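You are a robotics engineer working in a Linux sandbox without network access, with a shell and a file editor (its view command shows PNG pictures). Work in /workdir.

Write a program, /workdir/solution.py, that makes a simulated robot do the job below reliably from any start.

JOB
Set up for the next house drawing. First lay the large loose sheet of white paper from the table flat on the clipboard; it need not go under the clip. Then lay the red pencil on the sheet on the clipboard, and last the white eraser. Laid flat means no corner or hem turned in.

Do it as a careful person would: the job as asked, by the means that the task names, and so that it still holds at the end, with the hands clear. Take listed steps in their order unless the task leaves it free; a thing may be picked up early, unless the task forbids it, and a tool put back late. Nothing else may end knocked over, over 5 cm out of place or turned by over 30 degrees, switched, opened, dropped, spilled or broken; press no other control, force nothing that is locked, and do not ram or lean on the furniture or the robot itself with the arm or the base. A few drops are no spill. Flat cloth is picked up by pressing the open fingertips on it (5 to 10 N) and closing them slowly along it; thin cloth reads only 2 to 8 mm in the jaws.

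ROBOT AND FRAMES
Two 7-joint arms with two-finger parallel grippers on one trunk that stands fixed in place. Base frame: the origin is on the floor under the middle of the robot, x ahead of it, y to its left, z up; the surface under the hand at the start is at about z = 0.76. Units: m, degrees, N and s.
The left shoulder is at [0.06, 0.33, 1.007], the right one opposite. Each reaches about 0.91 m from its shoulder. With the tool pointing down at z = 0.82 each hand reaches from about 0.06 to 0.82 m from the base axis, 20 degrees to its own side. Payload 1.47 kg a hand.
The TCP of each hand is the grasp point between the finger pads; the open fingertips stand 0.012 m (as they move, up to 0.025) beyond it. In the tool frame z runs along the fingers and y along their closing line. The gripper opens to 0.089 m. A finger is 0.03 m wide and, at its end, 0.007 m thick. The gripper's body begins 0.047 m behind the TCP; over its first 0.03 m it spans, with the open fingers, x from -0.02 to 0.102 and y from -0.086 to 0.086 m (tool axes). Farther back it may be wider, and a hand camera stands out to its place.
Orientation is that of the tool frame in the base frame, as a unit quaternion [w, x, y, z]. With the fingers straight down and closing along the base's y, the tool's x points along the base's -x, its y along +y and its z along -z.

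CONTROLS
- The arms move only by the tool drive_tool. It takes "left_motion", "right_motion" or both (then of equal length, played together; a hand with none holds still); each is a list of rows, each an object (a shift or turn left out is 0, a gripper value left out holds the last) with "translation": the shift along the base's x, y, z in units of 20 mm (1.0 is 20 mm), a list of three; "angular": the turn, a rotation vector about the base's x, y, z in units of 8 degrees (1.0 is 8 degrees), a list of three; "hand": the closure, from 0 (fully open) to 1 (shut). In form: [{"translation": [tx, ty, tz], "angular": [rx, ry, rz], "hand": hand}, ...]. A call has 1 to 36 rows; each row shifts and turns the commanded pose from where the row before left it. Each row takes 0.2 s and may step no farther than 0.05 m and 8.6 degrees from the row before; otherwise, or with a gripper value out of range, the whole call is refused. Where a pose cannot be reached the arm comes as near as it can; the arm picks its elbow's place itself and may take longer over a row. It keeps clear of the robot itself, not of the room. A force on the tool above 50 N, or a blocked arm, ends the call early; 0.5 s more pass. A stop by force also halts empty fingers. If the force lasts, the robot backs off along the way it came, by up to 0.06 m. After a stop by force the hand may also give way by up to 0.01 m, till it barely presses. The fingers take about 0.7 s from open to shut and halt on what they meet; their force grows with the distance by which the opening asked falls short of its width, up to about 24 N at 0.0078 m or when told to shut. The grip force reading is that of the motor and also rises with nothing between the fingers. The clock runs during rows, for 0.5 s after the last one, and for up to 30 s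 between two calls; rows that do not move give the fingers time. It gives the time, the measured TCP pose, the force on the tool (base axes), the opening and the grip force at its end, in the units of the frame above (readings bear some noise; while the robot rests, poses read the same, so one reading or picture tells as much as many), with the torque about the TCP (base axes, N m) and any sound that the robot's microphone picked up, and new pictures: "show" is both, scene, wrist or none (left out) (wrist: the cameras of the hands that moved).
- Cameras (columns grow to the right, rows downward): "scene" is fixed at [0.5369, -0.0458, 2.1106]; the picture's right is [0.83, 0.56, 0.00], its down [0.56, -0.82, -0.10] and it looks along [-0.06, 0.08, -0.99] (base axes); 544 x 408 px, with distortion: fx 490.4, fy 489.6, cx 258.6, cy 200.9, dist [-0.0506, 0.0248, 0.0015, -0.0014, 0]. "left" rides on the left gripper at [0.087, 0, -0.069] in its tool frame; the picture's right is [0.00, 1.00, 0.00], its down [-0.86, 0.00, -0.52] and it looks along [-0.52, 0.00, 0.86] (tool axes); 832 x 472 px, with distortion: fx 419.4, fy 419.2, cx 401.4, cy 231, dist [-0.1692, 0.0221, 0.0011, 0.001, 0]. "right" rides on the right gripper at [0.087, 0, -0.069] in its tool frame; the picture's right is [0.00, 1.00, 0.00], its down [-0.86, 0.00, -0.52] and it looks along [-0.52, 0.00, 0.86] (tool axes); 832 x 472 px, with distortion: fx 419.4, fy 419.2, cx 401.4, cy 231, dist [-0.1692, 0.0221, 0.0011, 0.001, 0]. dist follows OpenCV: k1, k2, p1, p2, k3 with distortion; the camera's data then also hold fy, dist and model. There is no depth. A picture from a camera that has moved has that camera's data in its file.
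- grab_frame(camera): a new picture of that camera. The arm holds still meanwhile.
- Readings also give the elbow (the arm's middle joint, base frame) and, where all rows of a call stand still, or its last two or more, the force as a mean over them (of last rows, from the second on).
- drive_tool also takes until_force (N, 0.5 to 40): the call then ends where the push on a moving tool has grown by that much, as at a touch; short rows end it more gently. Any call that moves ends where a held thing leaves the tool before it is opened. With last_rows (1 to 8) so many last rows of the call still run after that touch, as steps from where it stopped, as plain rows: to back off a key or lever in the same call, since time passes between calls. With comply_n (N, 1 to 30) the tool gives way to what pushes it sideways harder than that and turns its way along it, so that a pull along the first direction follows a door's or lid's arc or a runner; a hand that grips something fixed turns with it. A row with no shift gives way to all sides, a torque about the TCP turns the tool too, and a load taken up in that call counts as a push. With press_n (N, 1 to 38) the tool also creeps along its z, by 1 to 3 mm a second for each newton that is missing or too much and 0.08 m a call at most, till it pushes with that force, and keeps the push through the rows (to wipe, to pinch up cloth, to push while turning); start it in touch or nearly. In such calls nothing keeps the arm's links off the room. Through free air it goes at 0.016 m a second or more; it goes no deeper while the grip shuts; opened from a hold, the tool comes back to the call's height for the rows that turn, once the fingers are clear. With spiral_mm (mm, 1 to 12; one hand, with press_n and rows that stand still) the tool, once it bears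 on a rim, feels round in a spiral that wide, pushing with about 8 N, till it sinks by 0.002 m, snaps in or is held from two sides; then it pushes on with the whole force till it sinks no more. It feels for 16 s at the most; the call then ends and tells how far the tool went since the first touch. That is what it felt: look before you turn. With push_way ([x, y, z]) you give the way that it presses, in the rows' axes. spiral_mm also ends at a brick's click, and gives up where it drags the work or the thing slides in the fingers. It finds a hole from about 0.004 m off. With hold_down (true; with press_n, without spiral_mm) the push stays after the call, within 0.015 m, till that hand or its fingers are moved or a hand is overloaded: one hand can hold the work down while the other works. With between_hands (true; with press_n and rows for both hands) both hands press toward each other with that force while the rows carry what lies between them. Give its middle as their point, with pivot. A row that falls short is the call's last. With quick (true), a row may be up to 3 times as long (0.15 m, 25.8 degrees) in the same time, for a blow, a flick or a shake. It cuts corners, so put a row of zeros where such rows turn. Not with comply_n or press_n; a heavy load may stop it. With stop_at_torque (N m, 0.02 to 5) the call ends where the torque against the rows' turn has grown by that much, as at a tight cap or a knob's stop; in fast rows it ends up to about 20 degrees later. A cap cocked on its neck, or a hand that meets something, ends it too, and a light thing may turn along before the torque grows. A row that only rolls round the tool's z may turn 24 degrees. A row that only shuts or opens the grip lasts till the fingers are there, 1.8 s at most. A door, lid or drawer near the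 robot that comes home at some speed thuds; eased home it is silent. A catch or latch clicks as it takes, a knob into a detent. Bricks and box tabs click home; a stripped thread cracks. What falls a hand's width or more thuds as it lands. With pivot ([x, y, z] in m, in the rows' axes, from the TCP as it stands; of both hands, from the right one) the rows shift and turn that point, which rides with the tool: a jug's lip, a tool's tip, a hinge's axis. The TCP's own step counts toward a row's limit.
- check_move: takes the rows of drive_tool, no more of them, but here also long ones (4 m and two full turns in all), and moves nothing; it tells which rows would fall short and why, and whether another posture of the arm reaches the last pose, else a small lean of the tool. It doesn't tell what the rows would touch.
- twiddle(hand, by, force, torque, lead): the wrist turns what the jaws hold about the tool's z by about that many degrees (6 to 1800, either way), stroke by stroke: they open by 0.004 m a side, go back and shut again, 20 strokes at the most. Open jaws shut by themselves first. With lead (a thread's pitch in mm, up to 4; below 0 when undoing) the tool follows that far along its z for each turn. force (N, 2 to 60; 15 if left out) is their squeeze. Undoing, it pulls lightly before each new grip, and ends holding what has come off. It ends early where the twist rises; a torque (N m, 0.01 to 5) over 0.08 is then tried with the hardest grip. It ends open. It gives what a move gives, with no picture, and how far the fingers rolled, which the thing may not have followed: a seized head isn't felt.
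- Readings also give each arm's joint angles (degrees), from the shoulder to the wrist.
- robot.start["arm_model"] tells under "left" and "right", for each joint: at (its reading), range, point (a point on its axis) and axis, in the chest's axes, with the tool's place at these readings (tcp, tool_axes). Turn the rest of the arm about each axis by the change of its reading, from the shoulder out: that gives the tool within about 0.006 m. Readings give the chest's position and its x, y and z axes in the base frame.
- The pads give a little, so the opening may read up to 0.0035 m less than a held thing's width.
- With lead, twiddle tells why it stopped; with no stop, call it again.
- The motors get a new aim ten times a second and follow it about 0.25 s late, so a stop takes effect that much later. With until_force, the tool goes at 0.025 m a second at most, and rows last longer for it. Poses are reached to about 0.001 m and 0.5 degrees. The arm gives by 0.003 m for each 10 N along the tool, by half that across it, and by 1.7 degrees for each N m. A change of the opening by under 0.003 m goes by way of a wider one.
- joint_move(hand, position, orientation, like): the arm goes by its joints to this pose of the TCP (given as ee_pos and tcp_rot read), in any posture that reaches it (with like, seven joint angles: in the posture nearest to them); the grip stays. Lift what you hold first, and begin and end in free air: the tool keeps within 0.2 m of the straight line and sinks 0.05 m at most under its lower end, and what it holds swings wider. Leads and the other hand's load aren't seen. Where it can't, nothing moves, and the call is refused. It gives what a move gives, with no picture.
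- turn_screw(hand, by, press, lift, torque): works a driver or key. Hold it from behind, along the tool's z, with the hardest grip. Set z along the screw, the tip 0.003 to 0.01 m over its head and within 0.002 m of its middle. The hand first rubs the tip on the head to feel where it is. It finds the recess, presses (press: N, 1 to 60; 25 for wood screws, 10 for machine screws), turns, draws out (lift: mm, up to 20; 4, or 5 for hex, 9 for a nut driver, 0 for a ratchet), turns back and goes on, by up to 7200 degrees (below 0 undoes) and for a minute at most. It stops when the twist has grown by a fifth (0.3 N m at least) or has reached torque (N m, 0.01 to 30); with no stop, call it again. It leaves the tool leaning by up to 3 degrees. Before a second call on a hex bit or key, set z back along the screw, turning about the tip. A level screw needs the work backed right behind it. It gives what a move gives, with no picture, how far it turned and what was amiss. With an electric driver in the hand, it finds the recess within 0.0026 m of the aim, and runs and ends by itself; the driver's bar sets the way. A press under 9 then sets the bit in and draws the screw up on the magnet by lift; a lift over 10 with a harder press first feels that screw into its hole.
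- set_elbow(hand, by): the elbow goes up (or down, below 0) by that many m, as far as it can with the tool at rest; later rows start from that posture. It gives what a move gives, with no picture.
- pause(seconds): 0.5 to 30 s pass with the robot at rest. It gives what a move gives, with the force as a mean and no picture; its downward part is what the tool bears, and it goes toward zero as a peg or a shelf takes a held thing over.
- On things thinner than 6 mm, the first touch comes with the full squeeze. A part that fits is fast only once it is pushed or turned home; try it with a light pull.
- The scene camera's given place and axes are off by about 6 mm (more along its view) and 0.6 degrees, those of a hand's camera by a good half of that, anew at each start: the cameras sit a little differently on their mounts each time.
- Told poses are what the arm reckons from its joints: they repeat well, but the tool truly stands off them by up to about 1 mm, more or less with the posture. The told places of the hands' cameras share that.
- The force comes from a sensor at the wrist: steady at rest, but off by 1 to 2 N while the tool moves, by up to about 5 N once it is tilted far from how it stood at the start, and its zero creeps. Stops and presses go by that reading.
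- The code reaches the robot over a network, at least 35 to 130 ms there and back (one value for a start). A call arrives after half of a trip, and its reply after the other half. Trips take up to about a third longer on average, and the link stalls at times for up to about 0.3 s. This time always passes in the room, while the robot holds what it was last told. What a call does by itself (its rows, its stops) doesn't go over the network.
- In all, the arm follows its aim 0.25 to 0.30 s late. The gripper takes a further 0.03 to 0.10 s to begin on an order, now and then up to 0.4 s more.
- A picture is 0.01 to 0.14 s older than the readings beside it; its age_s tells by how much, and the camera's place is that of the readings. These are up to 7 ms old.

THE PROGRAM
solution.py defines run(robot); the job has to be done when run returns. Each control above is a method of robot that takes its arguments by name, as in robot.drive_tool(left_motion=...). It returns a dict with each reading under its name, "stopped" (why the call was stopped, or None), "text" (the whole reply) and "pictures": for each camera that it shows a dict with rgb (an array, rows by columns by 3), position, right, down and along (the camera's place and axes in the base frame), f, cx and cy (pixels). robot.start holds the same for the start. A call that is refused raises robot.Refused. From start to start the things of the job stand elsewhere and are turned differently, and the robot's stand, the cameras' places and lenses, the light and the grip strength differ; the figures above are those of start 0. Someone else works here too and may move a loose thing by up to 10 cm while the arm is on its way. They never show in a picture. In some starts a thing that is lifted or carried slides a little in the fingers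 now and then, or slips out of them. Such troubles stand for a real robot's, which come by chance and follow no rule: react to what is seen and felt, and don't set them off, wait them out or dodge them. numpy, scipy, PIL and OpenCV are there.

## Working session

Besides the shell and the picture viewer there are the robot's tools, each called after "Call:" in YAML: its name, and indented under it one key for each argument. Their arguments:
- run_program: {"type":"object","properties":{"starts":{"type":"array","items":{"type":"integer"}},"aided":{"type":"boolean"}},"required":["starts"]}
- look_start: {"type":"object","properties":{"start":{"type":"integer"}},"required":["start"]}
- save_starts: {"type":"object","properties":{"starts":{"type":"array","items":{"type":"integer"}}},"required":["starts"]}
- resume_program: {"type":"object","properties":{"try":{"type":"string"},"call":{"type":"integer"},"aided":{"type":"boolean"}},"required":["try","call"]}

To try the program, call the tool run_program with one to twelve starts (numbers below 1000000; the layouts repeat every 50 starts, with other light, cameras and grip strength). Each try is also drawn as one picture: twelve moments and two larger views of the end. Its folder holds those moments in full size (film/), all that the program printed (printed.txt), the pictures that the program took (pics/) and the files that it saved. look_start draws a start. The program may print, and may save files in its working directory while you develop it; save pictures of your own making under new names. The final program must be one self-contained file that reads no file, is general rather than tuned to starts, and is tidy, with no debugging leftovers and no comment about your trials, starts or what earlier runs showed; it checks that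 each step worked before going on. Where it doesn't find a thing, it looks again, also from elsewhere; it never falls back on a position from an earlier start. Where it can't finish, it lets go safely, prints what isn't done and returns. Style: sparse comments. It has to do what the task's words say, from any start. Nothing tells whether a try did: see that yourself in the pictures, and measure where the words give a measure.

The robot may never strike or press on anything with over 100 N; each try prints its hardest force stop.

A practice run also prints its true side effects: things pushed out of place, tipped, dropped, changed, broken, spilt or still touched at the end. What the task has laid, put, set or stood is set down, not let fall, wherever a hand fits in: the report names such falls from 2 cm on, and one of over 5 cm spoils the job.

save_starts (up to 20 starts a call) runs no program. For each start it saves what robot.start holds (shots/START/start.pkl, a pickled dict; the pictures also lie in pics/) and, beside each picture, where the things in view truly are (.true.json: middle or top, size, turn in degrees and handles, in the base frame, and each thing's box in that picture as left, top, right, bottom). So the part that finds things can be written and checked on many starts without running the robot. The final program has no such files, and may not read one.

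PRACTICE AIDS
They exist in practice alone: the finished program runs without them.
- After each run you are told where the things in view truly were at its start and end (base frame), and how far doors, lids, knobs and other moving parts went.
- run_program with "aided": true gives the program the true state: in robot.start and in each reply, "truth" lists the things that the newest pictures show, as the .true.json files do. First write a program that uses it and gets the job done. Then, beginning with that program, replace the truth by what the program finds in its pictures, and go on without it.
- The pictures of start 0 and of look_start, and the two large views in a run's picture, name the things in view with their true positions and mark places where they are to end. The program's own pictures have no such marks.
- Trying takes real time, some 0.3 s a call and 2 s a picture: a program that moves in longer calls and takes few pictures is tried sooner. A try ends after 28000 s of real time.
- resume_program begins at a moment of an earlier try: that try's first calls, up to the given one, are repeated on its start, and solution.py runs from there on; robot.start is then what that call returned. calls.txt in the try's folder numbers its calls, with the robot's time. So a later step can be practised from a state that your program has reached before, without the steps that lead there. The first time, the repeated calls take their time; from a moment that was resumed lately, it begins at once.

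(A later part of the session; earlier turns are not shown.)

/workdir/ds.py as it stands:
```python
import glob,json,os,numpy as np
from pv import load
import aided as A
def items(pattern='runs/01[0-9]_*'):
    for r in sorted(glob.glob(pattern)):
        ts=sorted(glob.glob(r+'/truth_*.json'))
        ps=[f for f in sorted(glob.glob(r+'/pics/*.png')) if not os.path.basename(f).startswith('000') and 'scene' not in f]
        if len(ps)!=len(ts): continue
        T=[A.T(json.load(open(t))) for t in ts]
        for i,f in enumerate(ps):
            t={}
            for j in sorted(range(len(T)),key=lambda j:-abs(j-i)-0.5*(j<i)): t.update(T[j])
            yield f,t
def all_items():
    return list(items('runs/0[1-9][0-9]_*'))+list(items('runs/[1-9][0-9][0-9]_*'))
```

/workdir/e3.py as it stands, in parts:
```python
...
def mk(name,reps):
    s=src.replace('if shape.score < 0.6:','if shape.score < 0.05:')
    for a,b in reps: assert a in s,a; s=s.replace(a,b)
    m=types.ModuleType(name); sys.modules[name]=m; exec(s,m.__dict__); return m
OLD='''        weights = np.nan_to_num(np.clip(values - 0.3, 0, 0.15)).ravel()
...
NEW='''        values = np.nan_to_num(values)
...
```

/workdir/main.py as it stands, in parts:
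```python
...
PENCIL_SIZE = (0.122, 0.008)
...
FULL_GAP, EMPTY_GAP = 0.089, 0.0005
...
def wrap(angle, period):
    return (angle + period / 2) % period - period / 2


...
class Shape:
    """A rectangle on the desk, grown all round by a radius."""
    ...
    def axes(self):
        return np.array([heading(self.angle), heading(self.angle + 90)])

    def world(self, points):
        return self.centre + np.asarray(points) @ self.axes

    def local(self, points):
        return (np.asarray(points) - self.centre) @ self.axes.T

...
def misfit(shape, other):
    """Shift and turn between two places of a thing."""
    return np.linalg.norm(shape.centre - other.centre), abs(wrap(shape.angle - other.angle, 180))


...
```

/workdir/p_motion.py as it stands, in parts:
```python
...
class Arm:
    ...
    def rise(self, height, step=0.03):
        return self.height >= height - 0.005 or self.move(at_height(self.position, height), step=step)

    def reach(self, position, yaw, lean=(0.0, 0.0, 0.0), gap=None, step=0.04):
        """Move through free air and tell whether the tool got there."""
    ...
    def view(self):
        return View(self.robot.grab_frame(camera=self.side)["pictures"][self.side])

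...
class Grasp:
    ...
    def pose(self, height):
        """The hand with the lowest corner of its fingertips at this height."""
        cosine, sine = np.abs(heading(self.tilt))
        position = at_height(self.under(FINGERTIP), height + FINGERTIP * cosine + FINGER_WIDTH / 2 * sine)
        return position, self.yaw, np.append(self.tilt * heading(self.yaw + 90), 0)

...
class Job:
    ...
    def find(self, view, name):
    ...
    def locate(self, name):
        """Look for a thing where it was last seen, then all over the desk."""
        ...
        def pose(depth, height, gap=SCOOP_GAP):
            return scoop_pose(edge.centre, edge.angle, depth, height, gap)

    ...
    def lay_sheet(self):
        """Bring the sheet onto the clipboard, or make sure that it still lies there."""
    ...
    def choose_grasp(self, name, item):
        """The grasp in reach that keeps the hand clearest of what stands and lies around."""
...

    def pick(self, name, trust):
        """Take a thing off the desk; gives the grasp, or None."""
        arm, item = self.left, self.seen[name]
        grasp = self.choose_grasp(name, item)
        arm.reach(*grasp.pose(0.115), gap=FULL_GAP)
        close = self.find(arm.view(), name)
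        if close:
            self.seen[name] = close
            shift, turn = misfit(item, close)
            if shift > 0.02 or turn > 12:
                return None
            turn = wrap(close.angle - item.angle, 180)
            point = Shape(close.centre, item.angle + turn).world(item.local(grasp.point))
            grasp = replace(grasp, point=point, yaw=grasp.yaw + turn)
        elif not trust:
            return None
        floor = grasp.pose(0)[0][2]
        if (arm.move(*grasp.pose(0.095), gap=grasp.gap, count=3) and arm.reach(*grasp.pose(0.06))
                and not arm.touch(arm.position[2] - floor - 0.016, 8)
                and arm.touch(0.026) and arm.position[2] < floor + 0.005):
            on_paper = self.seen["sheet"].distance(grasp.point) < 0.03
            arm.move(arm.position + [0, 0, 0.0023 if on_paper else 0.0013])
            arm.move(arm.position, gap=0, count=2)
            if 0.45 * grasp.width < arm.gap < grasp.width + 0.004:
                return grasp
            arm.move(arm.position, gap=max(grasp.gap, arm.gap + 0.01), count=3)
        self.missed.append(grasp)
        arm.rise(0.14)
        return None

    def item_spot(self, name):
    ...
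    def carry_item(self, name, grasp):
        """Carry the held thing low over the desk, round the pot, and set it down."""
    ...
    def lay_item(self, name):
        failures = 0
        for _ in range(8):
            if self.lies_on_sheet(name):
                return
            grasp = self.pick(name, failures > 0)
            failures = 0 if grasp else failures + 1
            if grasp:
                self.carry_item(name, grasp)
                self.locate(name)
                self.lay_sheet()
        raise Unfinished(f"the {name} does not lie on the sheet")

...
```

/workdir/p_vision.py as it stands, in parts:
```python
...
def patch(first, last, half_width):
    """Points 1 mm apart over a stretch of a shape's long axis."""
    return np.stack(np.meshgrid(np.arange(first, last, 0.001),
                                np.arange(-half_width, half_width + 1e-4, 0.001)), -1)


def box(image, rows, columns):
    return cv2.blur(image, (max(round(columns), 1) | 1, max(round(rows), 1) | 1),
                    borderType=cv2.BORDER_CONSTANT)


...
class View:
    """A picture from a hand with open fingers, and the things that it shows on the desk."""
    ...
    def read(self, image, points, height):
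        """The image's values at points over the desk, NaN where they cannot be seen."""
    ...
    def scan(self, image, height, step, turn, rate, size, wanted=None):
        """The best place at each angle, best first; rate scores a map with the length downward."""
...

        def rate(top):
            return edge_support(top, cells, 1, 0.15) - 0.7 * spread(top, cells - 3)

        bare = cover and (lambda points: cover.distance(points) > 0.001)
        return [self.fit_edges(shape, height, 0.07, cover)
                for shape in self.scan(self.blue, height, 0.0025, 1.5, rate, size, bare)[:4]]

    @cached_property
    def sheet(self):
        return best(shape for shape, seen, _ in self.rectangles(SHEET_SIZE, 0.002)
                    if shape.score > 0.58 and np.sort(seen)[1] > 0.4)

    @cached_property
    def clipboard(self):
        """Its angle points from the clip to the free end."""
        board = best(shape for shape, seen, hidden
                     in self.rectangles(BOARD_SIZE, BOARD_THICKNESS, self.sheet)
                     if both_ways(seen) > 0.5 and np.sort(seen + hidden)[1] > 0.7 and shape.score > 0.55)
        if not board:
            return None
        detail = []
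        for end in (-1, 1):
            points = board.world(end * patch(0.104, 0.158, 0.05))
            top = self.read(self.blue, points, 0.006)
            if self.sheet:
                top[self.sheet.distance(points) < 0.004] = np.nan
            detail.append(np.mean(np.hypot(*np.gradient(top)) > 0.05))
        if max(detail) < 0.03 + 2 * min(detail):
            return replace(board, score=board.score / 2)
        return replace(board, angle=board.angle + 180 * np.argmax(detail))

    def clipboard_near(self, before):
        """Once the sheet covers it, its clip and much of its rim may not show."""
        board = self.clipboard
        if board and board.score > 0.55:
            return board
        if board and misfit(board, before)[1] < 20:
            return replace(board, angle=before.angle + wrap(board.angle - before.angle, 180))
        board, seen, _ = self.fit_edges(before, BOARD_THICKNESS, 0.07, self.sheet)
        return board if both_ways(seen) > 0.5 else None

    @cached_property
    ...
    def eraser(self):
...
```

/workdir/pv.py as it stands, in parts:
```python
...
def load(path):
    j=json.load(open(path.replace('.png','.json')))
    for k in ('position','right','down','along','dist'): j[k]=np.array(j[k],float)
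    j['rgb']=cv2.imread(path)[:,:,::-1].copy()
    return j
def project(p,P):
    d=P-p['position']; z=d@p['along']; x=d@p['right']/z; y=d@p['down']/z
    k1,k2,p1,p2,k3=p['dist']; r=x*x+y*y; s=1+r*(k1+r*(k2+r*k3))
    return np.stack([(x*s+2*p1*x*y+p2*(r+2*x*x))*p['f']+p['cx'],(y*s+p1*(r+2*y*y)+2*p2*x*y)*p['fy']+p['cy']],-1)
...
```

```bash
cd /workdir && cat e3.py; cat build.sh; cat odd.sh; cat t_pic.py
```

```text
import sys,pickle,numpy as np,cv2,types
from multiprocessing import Pool
cv2.setNumThreads(1)
from ds import *; from pv import load
src=open('p_head.py').read()+open('p_vision.py').read()
def mk(name,reps):
    s=src.replace('if shape.score < 0.6:','if shape.score < 0.05:')
    for a,b in reps: assert a in s,a; s=s.replace(a,b)
    m=types.ModuleType(name); sys.modules[name]=m; exec(s,m.__dict__); return m
OLD='''        weights = np.nan_to_num(np.clip(values - 0.3, 0, 0.15)).ravel()
'''
NEW='''        values = np.nan_to_num(values)
        peak = values.max(0)
        weights = np.maximum(values - np.maximum(peak / 2, 0.1), 0)
        weights = (weights / (weights.sum(0) + 1e-9) * np.clip(peak - 0.15, 0, 0.1)).ravel()
'''
B="            beside = np.maximum(np.roll(strip, 4, 1), np.roll(strip, -4, 1))\n"
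B2="            ground = box(np.nan_to_num(top, nan=1), 5, 1)\n            beside = np.max([np.roll(ground, shift, 1) for shift in (-7, -4, 4, 7)], 0)\n"
N=('strip = box(np.nan_to_num(top), 5, 1)','strip = box(np.nan_to_num(top, nan=1), 5, 1)')
V={'mid':mk('b',[('beside, 0.15)) / 0.35','beside, 0.08)) / 0.27'),(OLD,NEW),(B,B2)])}
def one(a):
    f,t=a; p=load(f); g=A.true_shape('pencil',t); out={}
    for k,m in V.items():
        v=m.View(p); s=v.pencil
        vis=np.isfinite(v.read(v.blue,g.outline(),0)).mean() if g else 0
        near=g is not None and np.linalg.norm(g.centre-v.middle)<0.9*v.range
        out[k]=(s.score if s else 0, g.local(s.centre) if s and g else np.array([9,9]), m.wrap(s.angle-g.angle,180) if s and g else 90, vis*near, f)
    return out
if __name__=='__main__':
    D=[d for d in all_items() if d[0][5:8]>='019']; D=D[::2]+[d for d in D[1::2] if 'start62' in d[0] or 'start12' in d[0]]
    print(len(D))
    with Pool(2) as P: R=P.map(one,D,8)
    pickle.dump(R,open('v/e3.pkl','wb'))
    for k in V:
        r=[x[k] for x in R]; good=lambda x:abs(x[1][0])<0.05 and abs(x[1][1])<0.013 and abs(x[2])<8
        ok=[x for x in r if good(x) and x[3]>0.95]; bad=sorted([x for x in r if not good(x)],key=lambda x:-x[0])
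        sc=np.sort([x[0] for x in ok]); al=np.array([abs(x[1][0]) for x in ok if x[0]>0.6])
        print(k,len(ok),'low true',sc[:20:2].round(2),'<0.6:',(sc<0.6).sum(),'along pct',np.percentile(al,[50,90,99,100]).round(4),'ang',np.percentile([abs(x[2]) for x in ok if x[0]>0.6],[90,100]).round(1))
        print('   false',[(round(x[0],2),x[4][5:16]+x[4][-13:-9],round(float(x[3]),1)) for x in bad[:12]])
cd /workdir; cat p_head.py p_vision.py p_motion.py > main.py
case $1 in
 truth) cp aided.py solution.py;;
 spy) sed 's/^USE_TRUTH=True/USE_TRUTH=False/' aided.py > solution.py;;
 final) cp main.py solution.py;;
esac
python3 -c "import main"
# usage: odd.sh RUNPREFIX -> grasps, stops, slips, failures only
for d in runs/$1_*; do echo "== $d $(cat $d/printed.txt | head -2 | cut -c1-100)"; python3 - $d <<'P'
import sys,re
out=[];prev=None
for l in open(sys.argv[1]+'/log.txt'):
    l=l.rstrip()
    if '?  grasp' in l: out.append(' '.join(l.split()[2:]))
    elif 'NONE' in l: out.append('none:'+l.split()[1])
    elif 'sheet_is_at False' in l: out.append('AT_FALSE')
    elif 'edge_offset' in l: out.append('e'+l.split()[2])
    elif 'SHORT' in l: out.append('SHORT@'+' '.join(l.split()[:3]))
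    elif 'fall short' in l: out.append('refused')
    elif 'joint_move' in l: out.append('JM'+l.split()[0])
    elif 'held thing' in l: out.append('SLIP@'+l.split()[0])
    elif 'STOP' in l and '/touch' not in l and 'set_down' not in l: out.append('STOP@'+' '.join(l.split()[:3]))
    elif 'nudge_sheet/glide' in l: out.append('NUDGE')
    elif 'set_down' in l: out.append('down'+re.search(r'p\[.*?, .*?, (.*?)\]',l).group(1))
    elif re.search(r'pick l .* g0\.0 ',l): out.append('MISS')
    elif 'thud' in l.lower(): out.append('THUD')
    m=re.search(r'err \[\s*(\S+?)\.\s+(\S+?)\.\] (\S+)',l)
    if m and (max(abs(int(m.group(1))),abs(int(m.group(2))))>7 or abs(float(m.group(3)))>5): out.append('ERR:'+' '.join(l.split()[1:]))
ez=[float(x) for x in re.findall(r' l p.* ez([0-9.]+)',open(sys.argv[1]+'/log.txt').read())]
print('  '+'; '.join(out),'| min ez',min(ez))
P
done
import sys,glob,json,numpy as np,cv2
from ev import load,project,A
import main as M
def get(r,n):
    ts=sorted(glob.glob(f'runs/{r}/truth_*.json')); ps=[f for f in sorted(glob.glob(f'runs/{r}/pics/*.png')) if 'scene' not in f and '/000_' not in f][-len(ts):]
    i=ts.index(f'runs/{r}/truth_{n:03d}.json'); return load(ps[i]),A.T(json.load(open(ts[i]))),ps[i]
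def crop(p,c,half=70,size=350):
    q=project(p,np.array([[*c,0.765]]))[0]
    return cv2.resize(cv2.getRectSubPix(p['rgb'],(2*half,2*half),(float(q[0]),float(q[1])))[:,:,::-1],(size,size),interpolation=cv2.INTER_CUBIC)
if __name__=='__main__':
    ims=[]
    for n in (81,83,87,78):
        p,t,f=get('031_start62',n); ims.append(crop(p,(0.514,0.491),70 if n!=78 else 160,320)); print(f)
        if n==81:
            g=A.true_shape('pencil',t); v=M.View(p)
            pts=g.world(np.c_[np.linspace(-0.06,0.06,13),np.zeros(13)])
            print(np.round([np.exp(v.read(im,pts,0.005))-20 for im in (v.red,v.green,v.blue)]))
    cv2.imwrite('v/p62.png',np.hstack(ims))
```

```bash
cd /workdir && cat > e4.py <<'E'
import pickle,numpy as np,sys
R=pickle.load(open('v/e3.pkl','rb'))
r=[x['mid'] for x in R]; good=lambda x:abs(x[1][0])<0.05 and abs(x[1][1])<0.013 and abs(x[2])<8
bad=sorted([x for x in r if not good(x)],key=lambda x:-x[0])
for x in bad[:25]: print(round(x[0],2),x[4],np.round(x[1],3),round(float(x[3]),1))
ok=sorted([x for x in r if good(x)],key=lambda x:x[0])
for x in ok[:25]: print('ok',round(x[0],2),x[4],np.round(x[1],3),round(float(x[3]),1))
print(len(r))
E
python3 e4.py; cat ds.py; cat pv.py; sed -n 318,330p p_motion.py
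```

```text
1.0 runs/030_start11/pics/016_right.png [ 0.002 -0.018] 0.0
0.99 runs/024_start1/pics/046_left.png [-0.22  0.67] 0.3
0.98 runs/024_start1/pics/043_left.png [-0.22  0.67] 0.3
0.77 runs/023_start1/pics/187_left.png [ 0.018 -0.186] 0.7
0.7 runs/023_start23/pics/267_left.png [-0.694 -0.739] 0.0
0.66 runs/030_start15/pics/101_left.png [0.127 0.208] 0.0
0.64 runs/023_start23/pics/189_left.png [-0.69  -0.752] 0.0
0.61 runs/030_start20/pics/044_left.png [-0.847 -0.059] 0.6
0.59 runs/024_start1/pics/103_left.png [0.108 0.274] 0.8
0.59 runs/020_start12/pics/002_right.png [-0.549  0.06 ] 0.0
0.56 runs/029_start10/pics/002_right.png [-0.529 -0.717] 0.0
0.56 runs/024_start1/pics/099_left.png [0.107 0.275] 0.8
0.55 runs/023_start23/pics/225_left.png [-0.689 -0.756] 0.0
0.55 runs/031_start27/pics/005_right.png [ 0.359 -0.885] 0.0
0.55 runs/029_start1/pics/043_left.png [0.107 0.275] 0.3
0.54 runs/024_start1/pics/107_left.png [0.108 0.275] 0.8
0.54 runs/031_start53/pics/021_right.png [ 0.773 -0.617] 0.0
0.53 runs/024_start3/pics/195_right.png [0.577 0.005] 0.4
0.53 runs/031_start50/pics/002_right.png [-0.247  0.797] 0.0
0.53 runs/029_start21/pics/005_right.png [-0.659  0.756] 0.0
0.53 runs/031_start53/pics/002_right.png [ 0.789 -0.645] 0.0
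0.53 runs/024_start1/pics/124_left.png [0.105 0.275] 0.8
0.53 runs/030_start16/pics/002_right.png [ 0.847 -0.3  ] 0.0
0.53 runs/023_start1/pics/043_left.png [0.106 0.275] 0.5
0.52 runs/029_start1/pics/046_left.png [0.107 0.275] 0.3
ok 0.24 runs/031_start62/pics/152_left.png [ 0.028 -0.   ] 0.5
ok 0.25 runs/031_start62/pics/120_left.png [ 0.027 -0.   ] 0.5
ok 0.26 runs/031_start62/pics/184_left.png [0.028 0.   ] 0.5
ok 0.26 runs/031_start62/pics/199_left.png [ 0.028 -0.   ] 0.5
ok 0.26 runs/031_start62/pics/167_left.png [ 0.027 -0.   ] 0.5
ok 0.27 runs/031_start62/pics/136_left.png [ 0.028 -0.   ] 0.5
ok 0.28 runs/031_start62/pics/104_left.png [0.027 0.   ] 0.5
ok 0.3 runs/031_start62/pics/088_left.png [0.026 0.001] 0.5
ok 0.3 runs/022_start54/pics/271_left.png [ 0.027 -0.001] 0.5
ok 0.31 runs/031_start62/pics/086_left.png [ 0.033 -0.001] 0.4
ok 0.32 runs/029_start21/pics/119_left.png [ 0.027 -0.005] 0.5
ok 0.35 runs/031_start22/pics/165_left.png [-0.035 -0.006] 0.4
ok 0.37 runs/031_start22/pics/150_left.png [-0.034 -0.005] 0.5
ok 0.38 runs/021_start12/pics/195_left.png [ 0.024 -0.003] 0.5
ok 0.38 runs/021_start12/pics/233_left.png [0.03 0.  ] 0.5
ok 0.41 runs/031_start62/pics/118_left.png [ 0.029 -0.   ] 0.5
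ok 0.42 runs/031_start62/pics/150_left.png [0.027 0.   ] 0.5
ok 0.42 runs/031_start62/pics/134_left.png [ 0.029 -0.   ] 0.5
ok 0.42 runs/030_start17/pics/110_left.png [-0.019  0.008] 0.6
ok 0.42 runs/030_start19/pics/009_left.png [-0.02   0.001] 0.5
ok 0.43 runs/031_start62/pics/197_left.png [ 0.028 -0.   ] 0.5
ok 0.43 runs/031_start62/pics/165_left.png [0.028 0.   ] 0.5
ok 0.44 runs/031_start62/pics/102_left.png [ 0.028 -0.   ] 0.5
ok 0.44 runs/031_start62/pics/182_left.png [ 0.028 -0.   ] 0.5
ok 0.46 runs/031_start27/pics/009_left.png [ 0.023 -0.   ] 0.5
771
import glob,json,os,numpy as np
from pv import load
import aided as A
def items(pattern='runs/01[0-9]_*'):
    for r in sorted(glob.glob(pattern)):
        ts=sorted(glob.glob(r+'/truth_*.json'))
        ps=[f for f in sorted(glob.glob(r+'/pics/*.png')) if not os.path.basename(f).startswith('000') and 'scene' not in f]
        if len(ps)!=len(ts): continue
        T=[A.T(json.load(open(t))) for t in ts]
        for i,f in enumerate(ps):
            t={}
            for j in sorted(range(len(T)),key=lambda j:-abs(j-i)-0.5*(j<i)): t.update(T[j])
            yield f,t
def all_items():
    return list(items('runs/0[1-9][0-9]_*'))+list(items('runs/[1-9][0-9][0-9]_*'))
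import json,cv2,numpy as np,glob,os
def load(path):
    j=json.load(open(path.replace('.png','.json')))
    for k in ('position','right','down','along','dist'): j[k]=np.array(j[k],float)
    j['rgb']=cv2.imread(path)[:,:,::-1].copy()
    return j
def project(p,P):
    d=P-p['position']; z=d@p['along']; x=d@p['right']/z; y=d@p['down']/z
    k1,k2,p1,p2,k3=p['dist']; r=x*x+y*y; s=1+r*(k1+r*(k2+r*k3))
    return np.stack([(x*s+2*p1*x*y+p2*(r+2*x*x))*p['f']+p['cx'],(y*s+p1*(r+2*y*y)+2*p2*x*y)*p['fy']+p['cy']],-1)
def plane(p,o,a,b,n,m,res):
    A,B=np.meshgrid(np.arange(n)*res,np.arange(m)*res)
    uv=project(p,np.array(o)+A[...,None]*np.array(a)+B[...,None]*np.array(b)).astype(np.float32)
    return cv2.remap(p['rgb'],uv[...,0],uv[...,1],cv2.INTER_LINEAR)
def gam(i,g=0.5): return (255*(i/255.)**g).astype(np.uint8)
                         for part in np.linspace(0, angle, 20)]
                room = np.min([place.distance(things - shifts).min(1) for place in sweep], 0)
                margin = sweep[-1].distance(board - shifts).min(1)
                cost = (np.linalg.norm(shifts[:, 0], axis=1) + 1e-4 * abs(angle)
                        + 5 * np.maximum(0.015 - room, 0) + 3 * np.maximum(0.035 - margin, 0))
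                plans.append((cost.min(), self.sheet_home + shifts[cost.argmin(), 0], angle))
        return min(plans, key=lambda plan: plan[0])[1:]

    def ready_sheet(self, sheet, goal, trust):
        """Slide the sheet clear of the clipboard and turn it square to it."""
        left, right, board = self.left, self.right, self.seen["clipboard"]
        pivot, turn = self.plan_turn(sheet, goal)
        if "sheet" not in self.carried and board.clearance([sheet]) < 0.004:
```

```bash
cd /workdir && cat > e5.py <<'E'
import pickle,numpy as np,sys,cv2
from e3 import V,load
from pv import project
m=V['mid']
R=pickle.load(open('v/e3.pkl','rb'))
r=[x['mid'] for x in R]; good=lambda x:abs(x[1][0])<0.05 and abs(x[1][1])<0.013 and abs(x[2])<8
bad=sorted([x for x in r if not good(x)],key=lambda x:-x[0])[:12]
ok=sorted([x for x in r if good(x) and x[3]>0.95],key=lambda x:x[0])[:12]
ims=[]
for x in bad+ok:
    p=load(x[4]); v=m.View(p); s=v.pencil
    pts=s.world(np.c_[np.linspace(-0.045,0.045,19),np.zeros(19)])
    col=[np.nanmedian(np.exp(v.read(im,pts,0.005))-20) for im in (v.red,v.green,v.blue)]
    side=[np.nanmedian(np.exp(v.read(im,np.vstack([pts+s.axes[1]*0.014,pts-s.axes[1]*0.014]),0.005))-20) for im in (v.red,v.green,v.blue)]
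    q=project(p,np.array([[*s.centre,0.765]]))[0]
    print(round(x[0],2),x[4][5:],np.round(col),np.round(side),s.centre.round(2),'d/range',round(np.linalg.norm(s.centre-v.middle)/v.range,2),'dist',np.linalg.norm(np.append(s.centre,0.76)-v.eye).round(2),q.round())
    c=cv2.getRectSubPix(p['rgb'],(120,120),(float(q[0]),float(q[1])))[:,:,::-1]
    ims.append(cv2.resize(c,(220,220),interpolation=cv2.INTER_CUBIC))
cv2.imwrite('v/fp.png',np.vstack([np.hstack(ims[i:i+6]) for i in range(0,24,6)]))
E
python3 e5.py
```

```text
1.0 030_start11/pics/016_right.png [47.  5.  5.] [124.  89.  72.] [0.35 0.23] d/range 1.12 dist 0.66 [793. 107.]
0.99 024_start1/pics/046_left.png [32.  7.  2.] [44. 17.  6.] [ 0.73 -0.51] d/range 1.31 dist 0.78 [ 57. 417.]
0.98 024_start1/pics/043_left.png [32.  7.  2.] [44. 17.  6.] [ 0.73 -0.51] d/range 1.31 dist 0.78 [ 57. 417.]
0.77 023_start1/pics/187_left.png [27.  6.  3.] [99. 66. 49.] [ 0.45 -0.1 ] d/range 0.86 dist 0.28 [746.  80.]
0.7 023_start23/pics/267_left.png [23.  5.  3.] [26. 28. 17.] [ 0.57 -0.53] d/range 1.15 dist 0.71 [  9. 240.]
0.66 030_start15/pics/101_left.png [28.  6.  3.] [99. 52. 32.] [0.19 0.05] d/range 0.57 dist 0.27 [163. 197.]
0.64 023_start23/pics/189_left.png [23.  6.  2.] [25. 23. 15.] [ 0.58 -0.54] d/range 1.14 dist 0.72 [ 11. 240.]
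0.61 030_start20/pics/044_left.png [35. 10.  3.] [51. 43. 16.] [ 0.73 -0.52] d/range 1.32 dist 0.79 [ 58. 417.]
0.59 024_start1/pics/103_left.png [26.  6.  1.] [78. 50. 36.] [ 0.43 -0.09] d/range 0.25 dist 0.46 [295. 217.]
0.59 020_start12/pics/002_right.png [85. 54. 54.] [72. 40. 35.] [0.85 0.05] d/range 1.06 dist 0.83 [707. 352.]
0.56 029_start10/pics/002_right.png [62. 13. 27.] [105.  87.  80.] [ 0.82 -0.42] d/range 0.37 dist 0.64 [428. 350.]
0.56 024_start1/pics/099_left.png [34.  8.  2.] [92. 60. 44.] [ 0.43 -0.09] d/range 0.25 dist 0.46 [295. 217.]
0.58 030_start16/pics/012_left.png [77. 38. 39.] [190. 154. 131.] [0.46 0.31] d/range 0.57 dist 0.55 [630. 209.]
0.59 031_start62/pics/009_left.png [140.  84.  81.] [232. 194. 168.] [0.51 0.49] d/range 0.5 dist 0.54 [600. 137.]
0.63 023_start14/pics/026_left.png [232. 163. 153.] [157. 162. 123.] [0.49 0.26] d/range 0.55 dist 0.52 [619. 258.]
0.66 029_start6/pics/025_left.png [123.  70.  78.] [194. 184. 175.] [0.52 0.31] d/range 0.66 dist 0.55 [672. 162.]
0.68 031_start62/pics/163_left.png [143.  85.  82.] [248. 208. 178.] [0.51 0.49] d/range 0.47 dist 0.5 [594. 203.]
0.69 029_start6/pics/014_left.png [121.  70.  76.] [196. 185. 177.] [0.52 0.31] d/range 0.66 dist 0.55 [672. 163.]
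0.69 031_start62/pics/188_left.png [152.  90.  87.] [255. 220. 189.] [0.51 0.49] d/range 0.47 dist 0.5 [594. 213.]
0.69 030_start16/pics/032_left.png [68. 39. 35.] [200. 159. 135.] [0.46 0.31] d/range 0.69 dist 0.54 [675. 189.]
0.69 031_start62/pics/093_left.png [134.  77.  75.] [232. 195. 167.] [0.51 0.49] d/range 0.47 dist 0.5 [596. 211.]
0.7 031_start50/pics/012_left.png [45. 14. 11.] [132. 123.  87.] [0.48 0.34] d/range 0.64 dist 0.57 [656. 222.]
0.7 029_start6/pics/065_left.png [114.  69.  73.] [188. 178. 170.] [0.52 0.31] d/range 0.67 dist 0.55 [674. 160.]
0.7 030_start19/pics/145_left.png [81. 13. 15.] [194. 182. 183.] [ 0.53 -0.01] d/range 0.31 dist 0.49 [282. 277.]
```

View /workdir/v/fp.png

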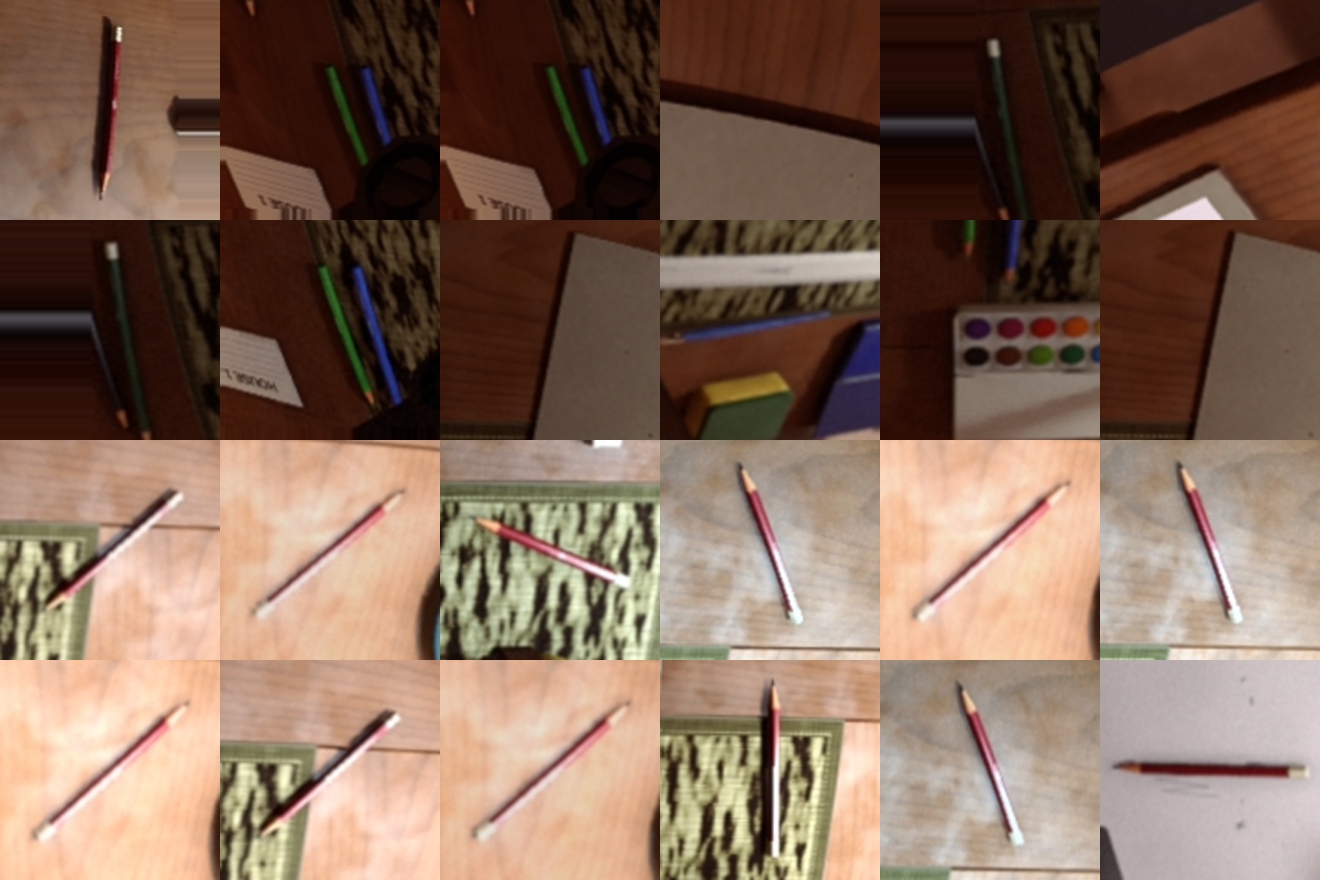

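```bash
cd /workdir && python3 - <<'E'
s=open('e3.py').read()
s=s.replace("V={'mid':mk('b',[('beside, 0.15)) / 0.35','beside, 0.08)) / 0.27'),(OLD,NEW),(B,B2)])}",
"D0='np.abs(self.blue - self.green - 0.1)'\nV={'mid':mk('b',[('beside, 0.15)) / 0.35','beside, 0.08)) / 0.27'),(OLD,NEW),(B,B2),(D0,D0+' - np.maximum(4.2 - self.red, 0)')])}")
open('e3.py','w').write(s)
E
time python3 e3.py; python3 e4.py | head -12
```

```text
771
mid 488 low true [0.53 0.59 0.62 0.66 0.68 0.69 0.69 0.7  0.7  0.71] <0.6: 4 along pct [0.0032 0.006  0.0101 0.0175] ang [1.4 2.6]
   false [(1.0, '030_start11016_', 0.0), (0.59, '020_start12002_', 0.0), (0.55, '031_start27005_', 0.0), (0.55, '029_start10002_', 0.0), (0.54, '031_start50002_', 0.0), (0.52, '031_start53021_', 0.0), (0.52, '031_start53002_', 0.0), (0.52, '030_start16002_', 0.0), (0.51, '020_start54002_', 0.0), (0.51, '029_start21005_', 0.0), (0.51, '023_start0/002_', 0.0), (0.51, '029_start5/004_', 0.0)]
1.0 runs/030_start11/pics/016_right.png [ 0.004 -0.017] 0.0
0.59 runs/020_start12/pics/002_right.png [-0.549  0.06 ] 0.0
0.55 runs/031_start27/pics/005_right.png [ 0.359 -0.884] 0.0
0.55 runs/029_start10/pics/002_right.png [-0.509 -0.713] 0.0
0.54 runs/031_start50/pics/002_right.png [-0.247  0.774] 0.0
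0.52 runs/031_start53/pics/021_right.png [ 0.774 -0.617] 0.0
0.52 runs/031_start53/pics/002_right.png [ 0.777 -0.619] 0.0
0.52 runs/030_start16/pics/002_right.png [ 0.844 -0.297] 0.0
0.51 runs/020_start54/pics/002_right.png [ 0.567 -0.623] 0.0
0.51 runs/029_start21/pics/005_right.png [-0.657  0.749] 0.0
0.51 runs/023_start0/pics/002_right.png [-0.245  0.774] 0.0
0.51 runs/029_start5/pics/004_right.png [-0.248 -0.896] 0.0
real	1m38.686s
user	3m10.848s
sys	0m4.296s
```

```bash
cd /workdir && python3 - <<'E'
s=open('p_vision.py').read()
a=s.index("    @cached_property\n    def pencil(self):"); b=s.index("    @cached_property\n    def eraser(self):")
new='''    @cached_property
    def pencil(self):
        """A narrow strip that is redder than the desk on both sides; deep shade does not count."""
        crimson = (self.red - self.green - np.abs(self.blue - self.green - 0.1)
                   - np.maximum(4.2 - self.red, 0))

        def rate(top):
            strip, ground = (box(np.nan_to_num(top, nan=unseen), 5, 1) for unseen in (0, 1))
            beside = np.max([np.roll(ground, shift, 1) for shift in (-7, -4, 4, 7)], 0)
            ridge = np.clip((strip - np.maximum(beside, 0.08)) / 0.27, 0, 1)
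            beyond = box(ridge, 15, 3)
            return box(ridge, 47, 1) - np.maximum(np.roll(beyond, 38, 0), np.roll(beyond, -38, 0))

        shape = self.scan(crimson, 0.005, 0.002, 4, rate, PENCIL_SIZE)[0]
        if shape.score < 0.61:
            return None
        points = patch(-0.075, 0.075, 0.008)
        values = np.nan_to_num(self.read(crimson, shape.world(points), 0.005))
        peak = values.max(0)
        weights = np.maximum(values - np.maximum(peak / 2, 0.1), 0)
        weights = (weights / (weights.sum(0) + 1e-9) * np.clip(peak - 0.15, 0, 0.1)).ravel() + 1e-9
        points = points.reshape(-1, 2)
        (long, both), (_, wide) = np.cov(points.T, aweights=weights)
        return replace(shape, centre=shape.world(np.average(points, 0, weights)),
                       angle=shape.angle + np.degrees(np.arctan2(2 * both, long - wide)) / 2)

'''
s=s[:a]+new+s[b:]
open('p_vision.py','w').write(s)
s=open('p_motion.py').read()
a=s.index("    def pick(self, name, trust):"); b=s.index("        floor = grasp.pose(0)[0][2]")
new='''    def aim(self, name, trust):
        """Bring the open hand over a thing and look again from there; gives the grasp, or None."""
        for attempt in range(3):
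            item = self.seen[name]
            grasp = self.choose_grasp(name, item)
            self.left.reach(*grasp.pose(0.115), gap=FULL_GAP)
            close = self.find(self.left.view(), name)
            if not close:
                return grasp if trust and not attempt else None
            self.seen[name] = close
            if np.all(np.less(misfit(item, close), (0.02, 12))):
                turn = wrap(close.angle - item.angle, 180)
                point = Shape(close.centre, item.angle + turn).world(item.local(grasp.point))
                return replace(grasp, point=point, yaw=grasp.yaw + turn)
            self.left.rise(0.18)
        return None

    def pick(self, grasp):
        """Close the fingers just over the desk and tell whether they hold the thing."""
        arm = self.left
'''
s=s[:a]+new+s[b:]
s=s.replace('''            if 0.45 * grasp.width < arm.gap < grasp.width + 0.004:
                return grasp
''','''            if 0.45 * grasp.width < arm.gap < grasp.width + 0.004:
                return True
''').replace('''        self.missed.append(grasp)
        arm.rise(0.14)
        return None
''','''        self.missed.append(grasp)
        arm.rise(0.14)
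        return False
''').replace('''            grasp = self.pick(name, failures > 0)
            failures = 0 if grasp else failures + 1
            if grasp:
                self.carry_item(name, grasp)
                self.locate(name)
                self.lay_sheet()
''','''            grasp = self.aim(name, failures > 0)
            failures += 1
            if grasp and self.pick(grasp):
                failures = 0
                self.carry_item(name, grasp)
                self.locate(name)
                self.lay_sheet()
''')
open('p_motion.py','w').write(s)
E
sh build.sh spy; cat aided.py | head -120
```

```text
import sys,json; sys.path.insert(0,'/workdir')
import numpy as np
import main as M
USE_TRUTH=True
LOG=open('log.txt','w') if __name__!='aided' else None
def log(*a): print(*a,file=LOG,flush=True)
def T(p):
    return {(o['name']+('_top' if 'top' in o else '')):o for o in p['truth']}
def true_shape(name,t):
    key={'sheet':'scrap paper sheet','clipboard':'clipboard','pencil':'two B pencil','eraser':'eraser','pot':'pencil pot','lamp':'drawing lamp'}[name]
    o=t.get(key)
    if not o: return None
    c=np.array(o['centre'][:2])
    if name=='sheet':
        k=np.array(o['own_corners'])[:,:2]; e=k[3]-k[0]+k[2]-k[1]
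        return M.Shape(k.mean(0),np.degrees(np.arctan2(e[1],e[0])),M.SHEET_SIZE)
    if name=='pot': return M.Shape(c,radius=M.POT_RADIUS)
    if name=='lamp': return M.Shape(c,radius=M.LAMP_RADIUS)
    return M.Shape(c,o['yaw'],{'clipboard':M.BOARD_SIZE,'pencil':M.PENCIL_SIZE,'eraser':M.ERASER_SIZE}[name])
class Spy:
    def __init__(s,r): s.r=r; s.start=r.start; s.Refused=r.Refused; s.n=0; s.prev={}
    def __getattr__(s,name):
        f=getattr(s.r,name)
        def g(**k):
            l=f(**k); s.n+=1
            fr=sys._getframe(1); st=[]
            while fr and fr.f_code.co_name!='run':
                if fr.f_code.co_name not in('follow','move','<genexpr>','<listcomp>'): st.append(fr.f_code.co_name)
                fr=fr.f_back
            st='/'.join(st[::-1])
            if name=='drive_tool':
                h='left' if 'left_motion' in k else 'right'
                log(f"{s.n} {l['time']} {st} {h[0]} p{l[h+'_ee_pos']} F{l[h+'_force']} g{l[h+'_finger_gap']} ez{l[h+'_elbow'][2]:.2f} j7 {l[h+'_joint angles'][6]} J{[int(x) for x in l[h+'_joint angles'][:4]]}",('STOP '+l['stopped'][:110]) if l['stopped'] else '','SHORT' if 'short' in l['text'] else '', l.get('sound',''))
            elif name=='check_move': log(s.n,st,l['text'][:200])
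            else: log(s.n,st,name,k)
            if l.get('truth') is not None:
                for p in l.get('pictures',{}).values(): p['truth']=l['truth']
                if name=='grab_frame':
                    h=k['camera']; rec=dict(truth=l['truth'])
                    p=l['pictures'][h]
                    rec['cam']={a:(b.tolist() if isinstance(b,np.ndarray) else b) for a,b in p.items() if a not in('rgb','truth')}
                    json.dump(rec,open(f'truth_{s.n:03d}.json','w'))
                for n,o in T(l).items():
                    if n in('scrap paper sheet','clipboard','two B pencil','eraser','pencil pot'):
                        if n in s.prev and np.linalg.norm(np.array(o['centre'])-s.prev[n])>0.004:
                            log('      >>',n,o['centre'],o.get('yaw',''),o.get('top_z',''),o.get('lies_open',''))
                            s.prev[n]=o['centre']
                        s.prev.setdefault(n,o['centre'])
            return l
        return g
def run(robot):
    find=M.Job.find
    def spy_find(self,view,name):
        s=find(self,view,name); g=true_shape(name,T(view.camera)) if view.camera.get('truth') else None
        log('   ? ',name,'NONE' if not s else f"{s.centre.round(3)} {s.angle:.1f} s{s.score:.2f}", f"err {((s.centre-g.centre)*1000).round(0)} {M.wrap(s.angle-g.angle,360 if name=='clipboard' else 180):.1f}" if s and g else '')
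        return s
    M.Job.find=spy_find
    at=M.Job.sheet_is_at
    def spy_at(self,p):
        r=at(self,p); log('   ?  sheet_is_at',r); return r
    M.Job.sheet_is_at=spy_at
    eo=M.View.edge_offset
    def spy_eo(self,e):
        r=eo(self,e); log('   ?  edge_offset %.4f slope %.2f'%(r,(self.eye[2]-0.76)/e.local(self.eye[:2])[0])); return r
    M.View.edge_offset=spy_eo
    cg=M.Job.choose_grasp
    def spy_cg(self,n,i):
        g=cg(self,n,i); log('   ?  grasp',n,'off %.3f'%i.local(g.point)[0],'yaw %.0f'%g.yaw,'tilt',g.tilt,'w',g.width); return g
    M.Job.choose_grasp=spy_cg
    sv=M.Job.survey
    def spy_sv(self):
        sv(self); log('   ?  survey',{n:(s.centre.round(3).tolist(),round(float(s.score),2)) for n,s in self.seen.items()},len(self.clutter))
    M.Job.survey=spy_sv
    try: M.run(Spy(robot))
    finally: M.Job.choose_grasp=cg; M.Job.find=find; M.Job.sheet_is_at=at; M.Job.survey=sv; M.View.edge_offset=eo
```

```bash
cd /workdir && sh odd.sh 031 | cut -c1-700; cat lg.sh
```

```text
== runs/031_start22 
  e0.0070; e-0.0020; pencil off 0.000 yaw 4 tilt 0 w 0.008; SLIP@65; pencil off 0.000 yaw 4 tilt 0 w 0.008; down0.7923; JM100; eraser off 0.000 yaw -4 tilt 7 w 0.02; SLIP@113; eraser off 0.000 yaw 24 tilt 0 w 0.02; MISS; eraser off 0.000 yaw -11 tilt 0 w 0.02; down0.7914 | min ez 1.08
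== runs/031_start26 
  e0.0000; e-0.0050; SLIP@45; e0.0000; e-0.0030; e0.0000; e-0.0060; e0.0000; e-0.0050; e-0.0070; SHORT@98 155.0 lay_sheet/carry_sheet/park_right; refused; pencil off 0.000 yaw 111 tilt -7 w 0.008; down0.7939; JM128; eraser off 0.000 yaw 131 tilt 0 w 0.02; down0.7923 | min ez 1.03
== runs/031_start27 
  e0.0030; e-0.0050; JM58; ERR:pencil [0.353 0.389] 4.2 s0.99 err [-9. -1.] -1.8; pencil off 0.000 yaw 4 tilt 0 w 0.008; SLIP@73; eraser off 0.000 yaw 133 tilt 0 w 0.02; MISS; refused; refused; refused; refused; refused; refused; refused; refused; refused; refused; eraser off 0.000 yaw 142 tilt 14 w 0.02; down0.795 | min ez 1.06
== runs/031_start29 
  e-0.0010; e-0.0090; pencil off 0.000 yaw 94 tilt 0 w 0.008; MISS; refused; pencil off 0.000 yaw 95 tilt -14 w 0.008; down0.7957; JM79; eraser off 0.000 yaw -1 tilt 0 w 0.02; down0.792 | min ez 1.07
== runs/031_start50 
  e0.0020; e-0.0030; e-0.0050; pencil off 0.000 yaw 8 tilt 0 w 0.008; MISS; pencil off -0.039 yaw 2 tilt 0 w 0.008; down0.7923; eraser off 0.000 yaw 15 tilt 0 w 0.02; down0.792 | min ez 1.06
== runs/031_start53 
  none:clipboard; e0.0000; e-0.0100; NUDGE; JM70; ERR:pencil [0.376 0.346] 156.1 s0.99 err [-8. 6.] -0.9; pencil off 0.000 yaw 156 tilt 0 w 0.008; down0.7917; eraser off 0.000 yaw 120 tilt 0 w 0.02; down0.7919 | min ez 1.09
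== runs/031_start62 Not done: the pencil does not lie on the sheet
  e-0.0020; e-0.0110; NUDGE; none:pencil; none:pencil; none:pencil; ERR:pencil [0.507 0.51 ] 132.1 s0.80 err [-7. 19.] -1.9; none:pencil; pencil off -0.026 yaw 132 tilt 0 w 0.008; none:pencil; none:pencil; none:pencil; ERR:pencil [0.508 0.508] 132.2 s0.87 err [-6. 17.] -1.8; none:pencil; pencil off -0.026 yaw 132 tilt 0 w 0.008; none:pencil; none:pencil; none:pencil; ERR:pencil [0.507 0.508] 132.0 s0.86 err [-7. 17.] -2.0; none:pencil; pencil off -0.026 yaw 132 tilt 0 w 0.008; none:pencil; none:pencil; none:pencil; ERR:pencil [0.508 0.508] 132.3 s0.86 err [-6. 17.] -1.7; none:pencil; pencil off -0.026 yaw 132 tilt 0 w 0.008; none:pencil; none:pencil; none:pencil; ERR:pencil [0.507 0.508] 132
== runs/031_start64 
  e0.0070; e-0.0020; pencil off -0.039 yaw 69 tilt 0 w 0.008; ERR:pencil [0.48 0.242] 68.7 s0.66 err [ -7. -12.] -0.3; down0.7928; JM76; eraser off 0.000 yaw 3 tilt 0 w 0.02; down0.8028; down0.792 | min ez 1.1
# usage: lg.sh run from to
sed -n "$2,$3p" runs/$1/log.txt | grep -v grab_frame | grep -v 'look/look' | sed 's/lay_sheet\///; s/carry_sheet\/take_sheet/take/; s/press_on_sheet/press/; s/STOP stopped in row/STOP/; s/the force on the tool changed.*/force/; s/scrap paper sheet/sheet/; s/lay_item\///; s/ hand)//' | cut -c1-${4:-135}
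```

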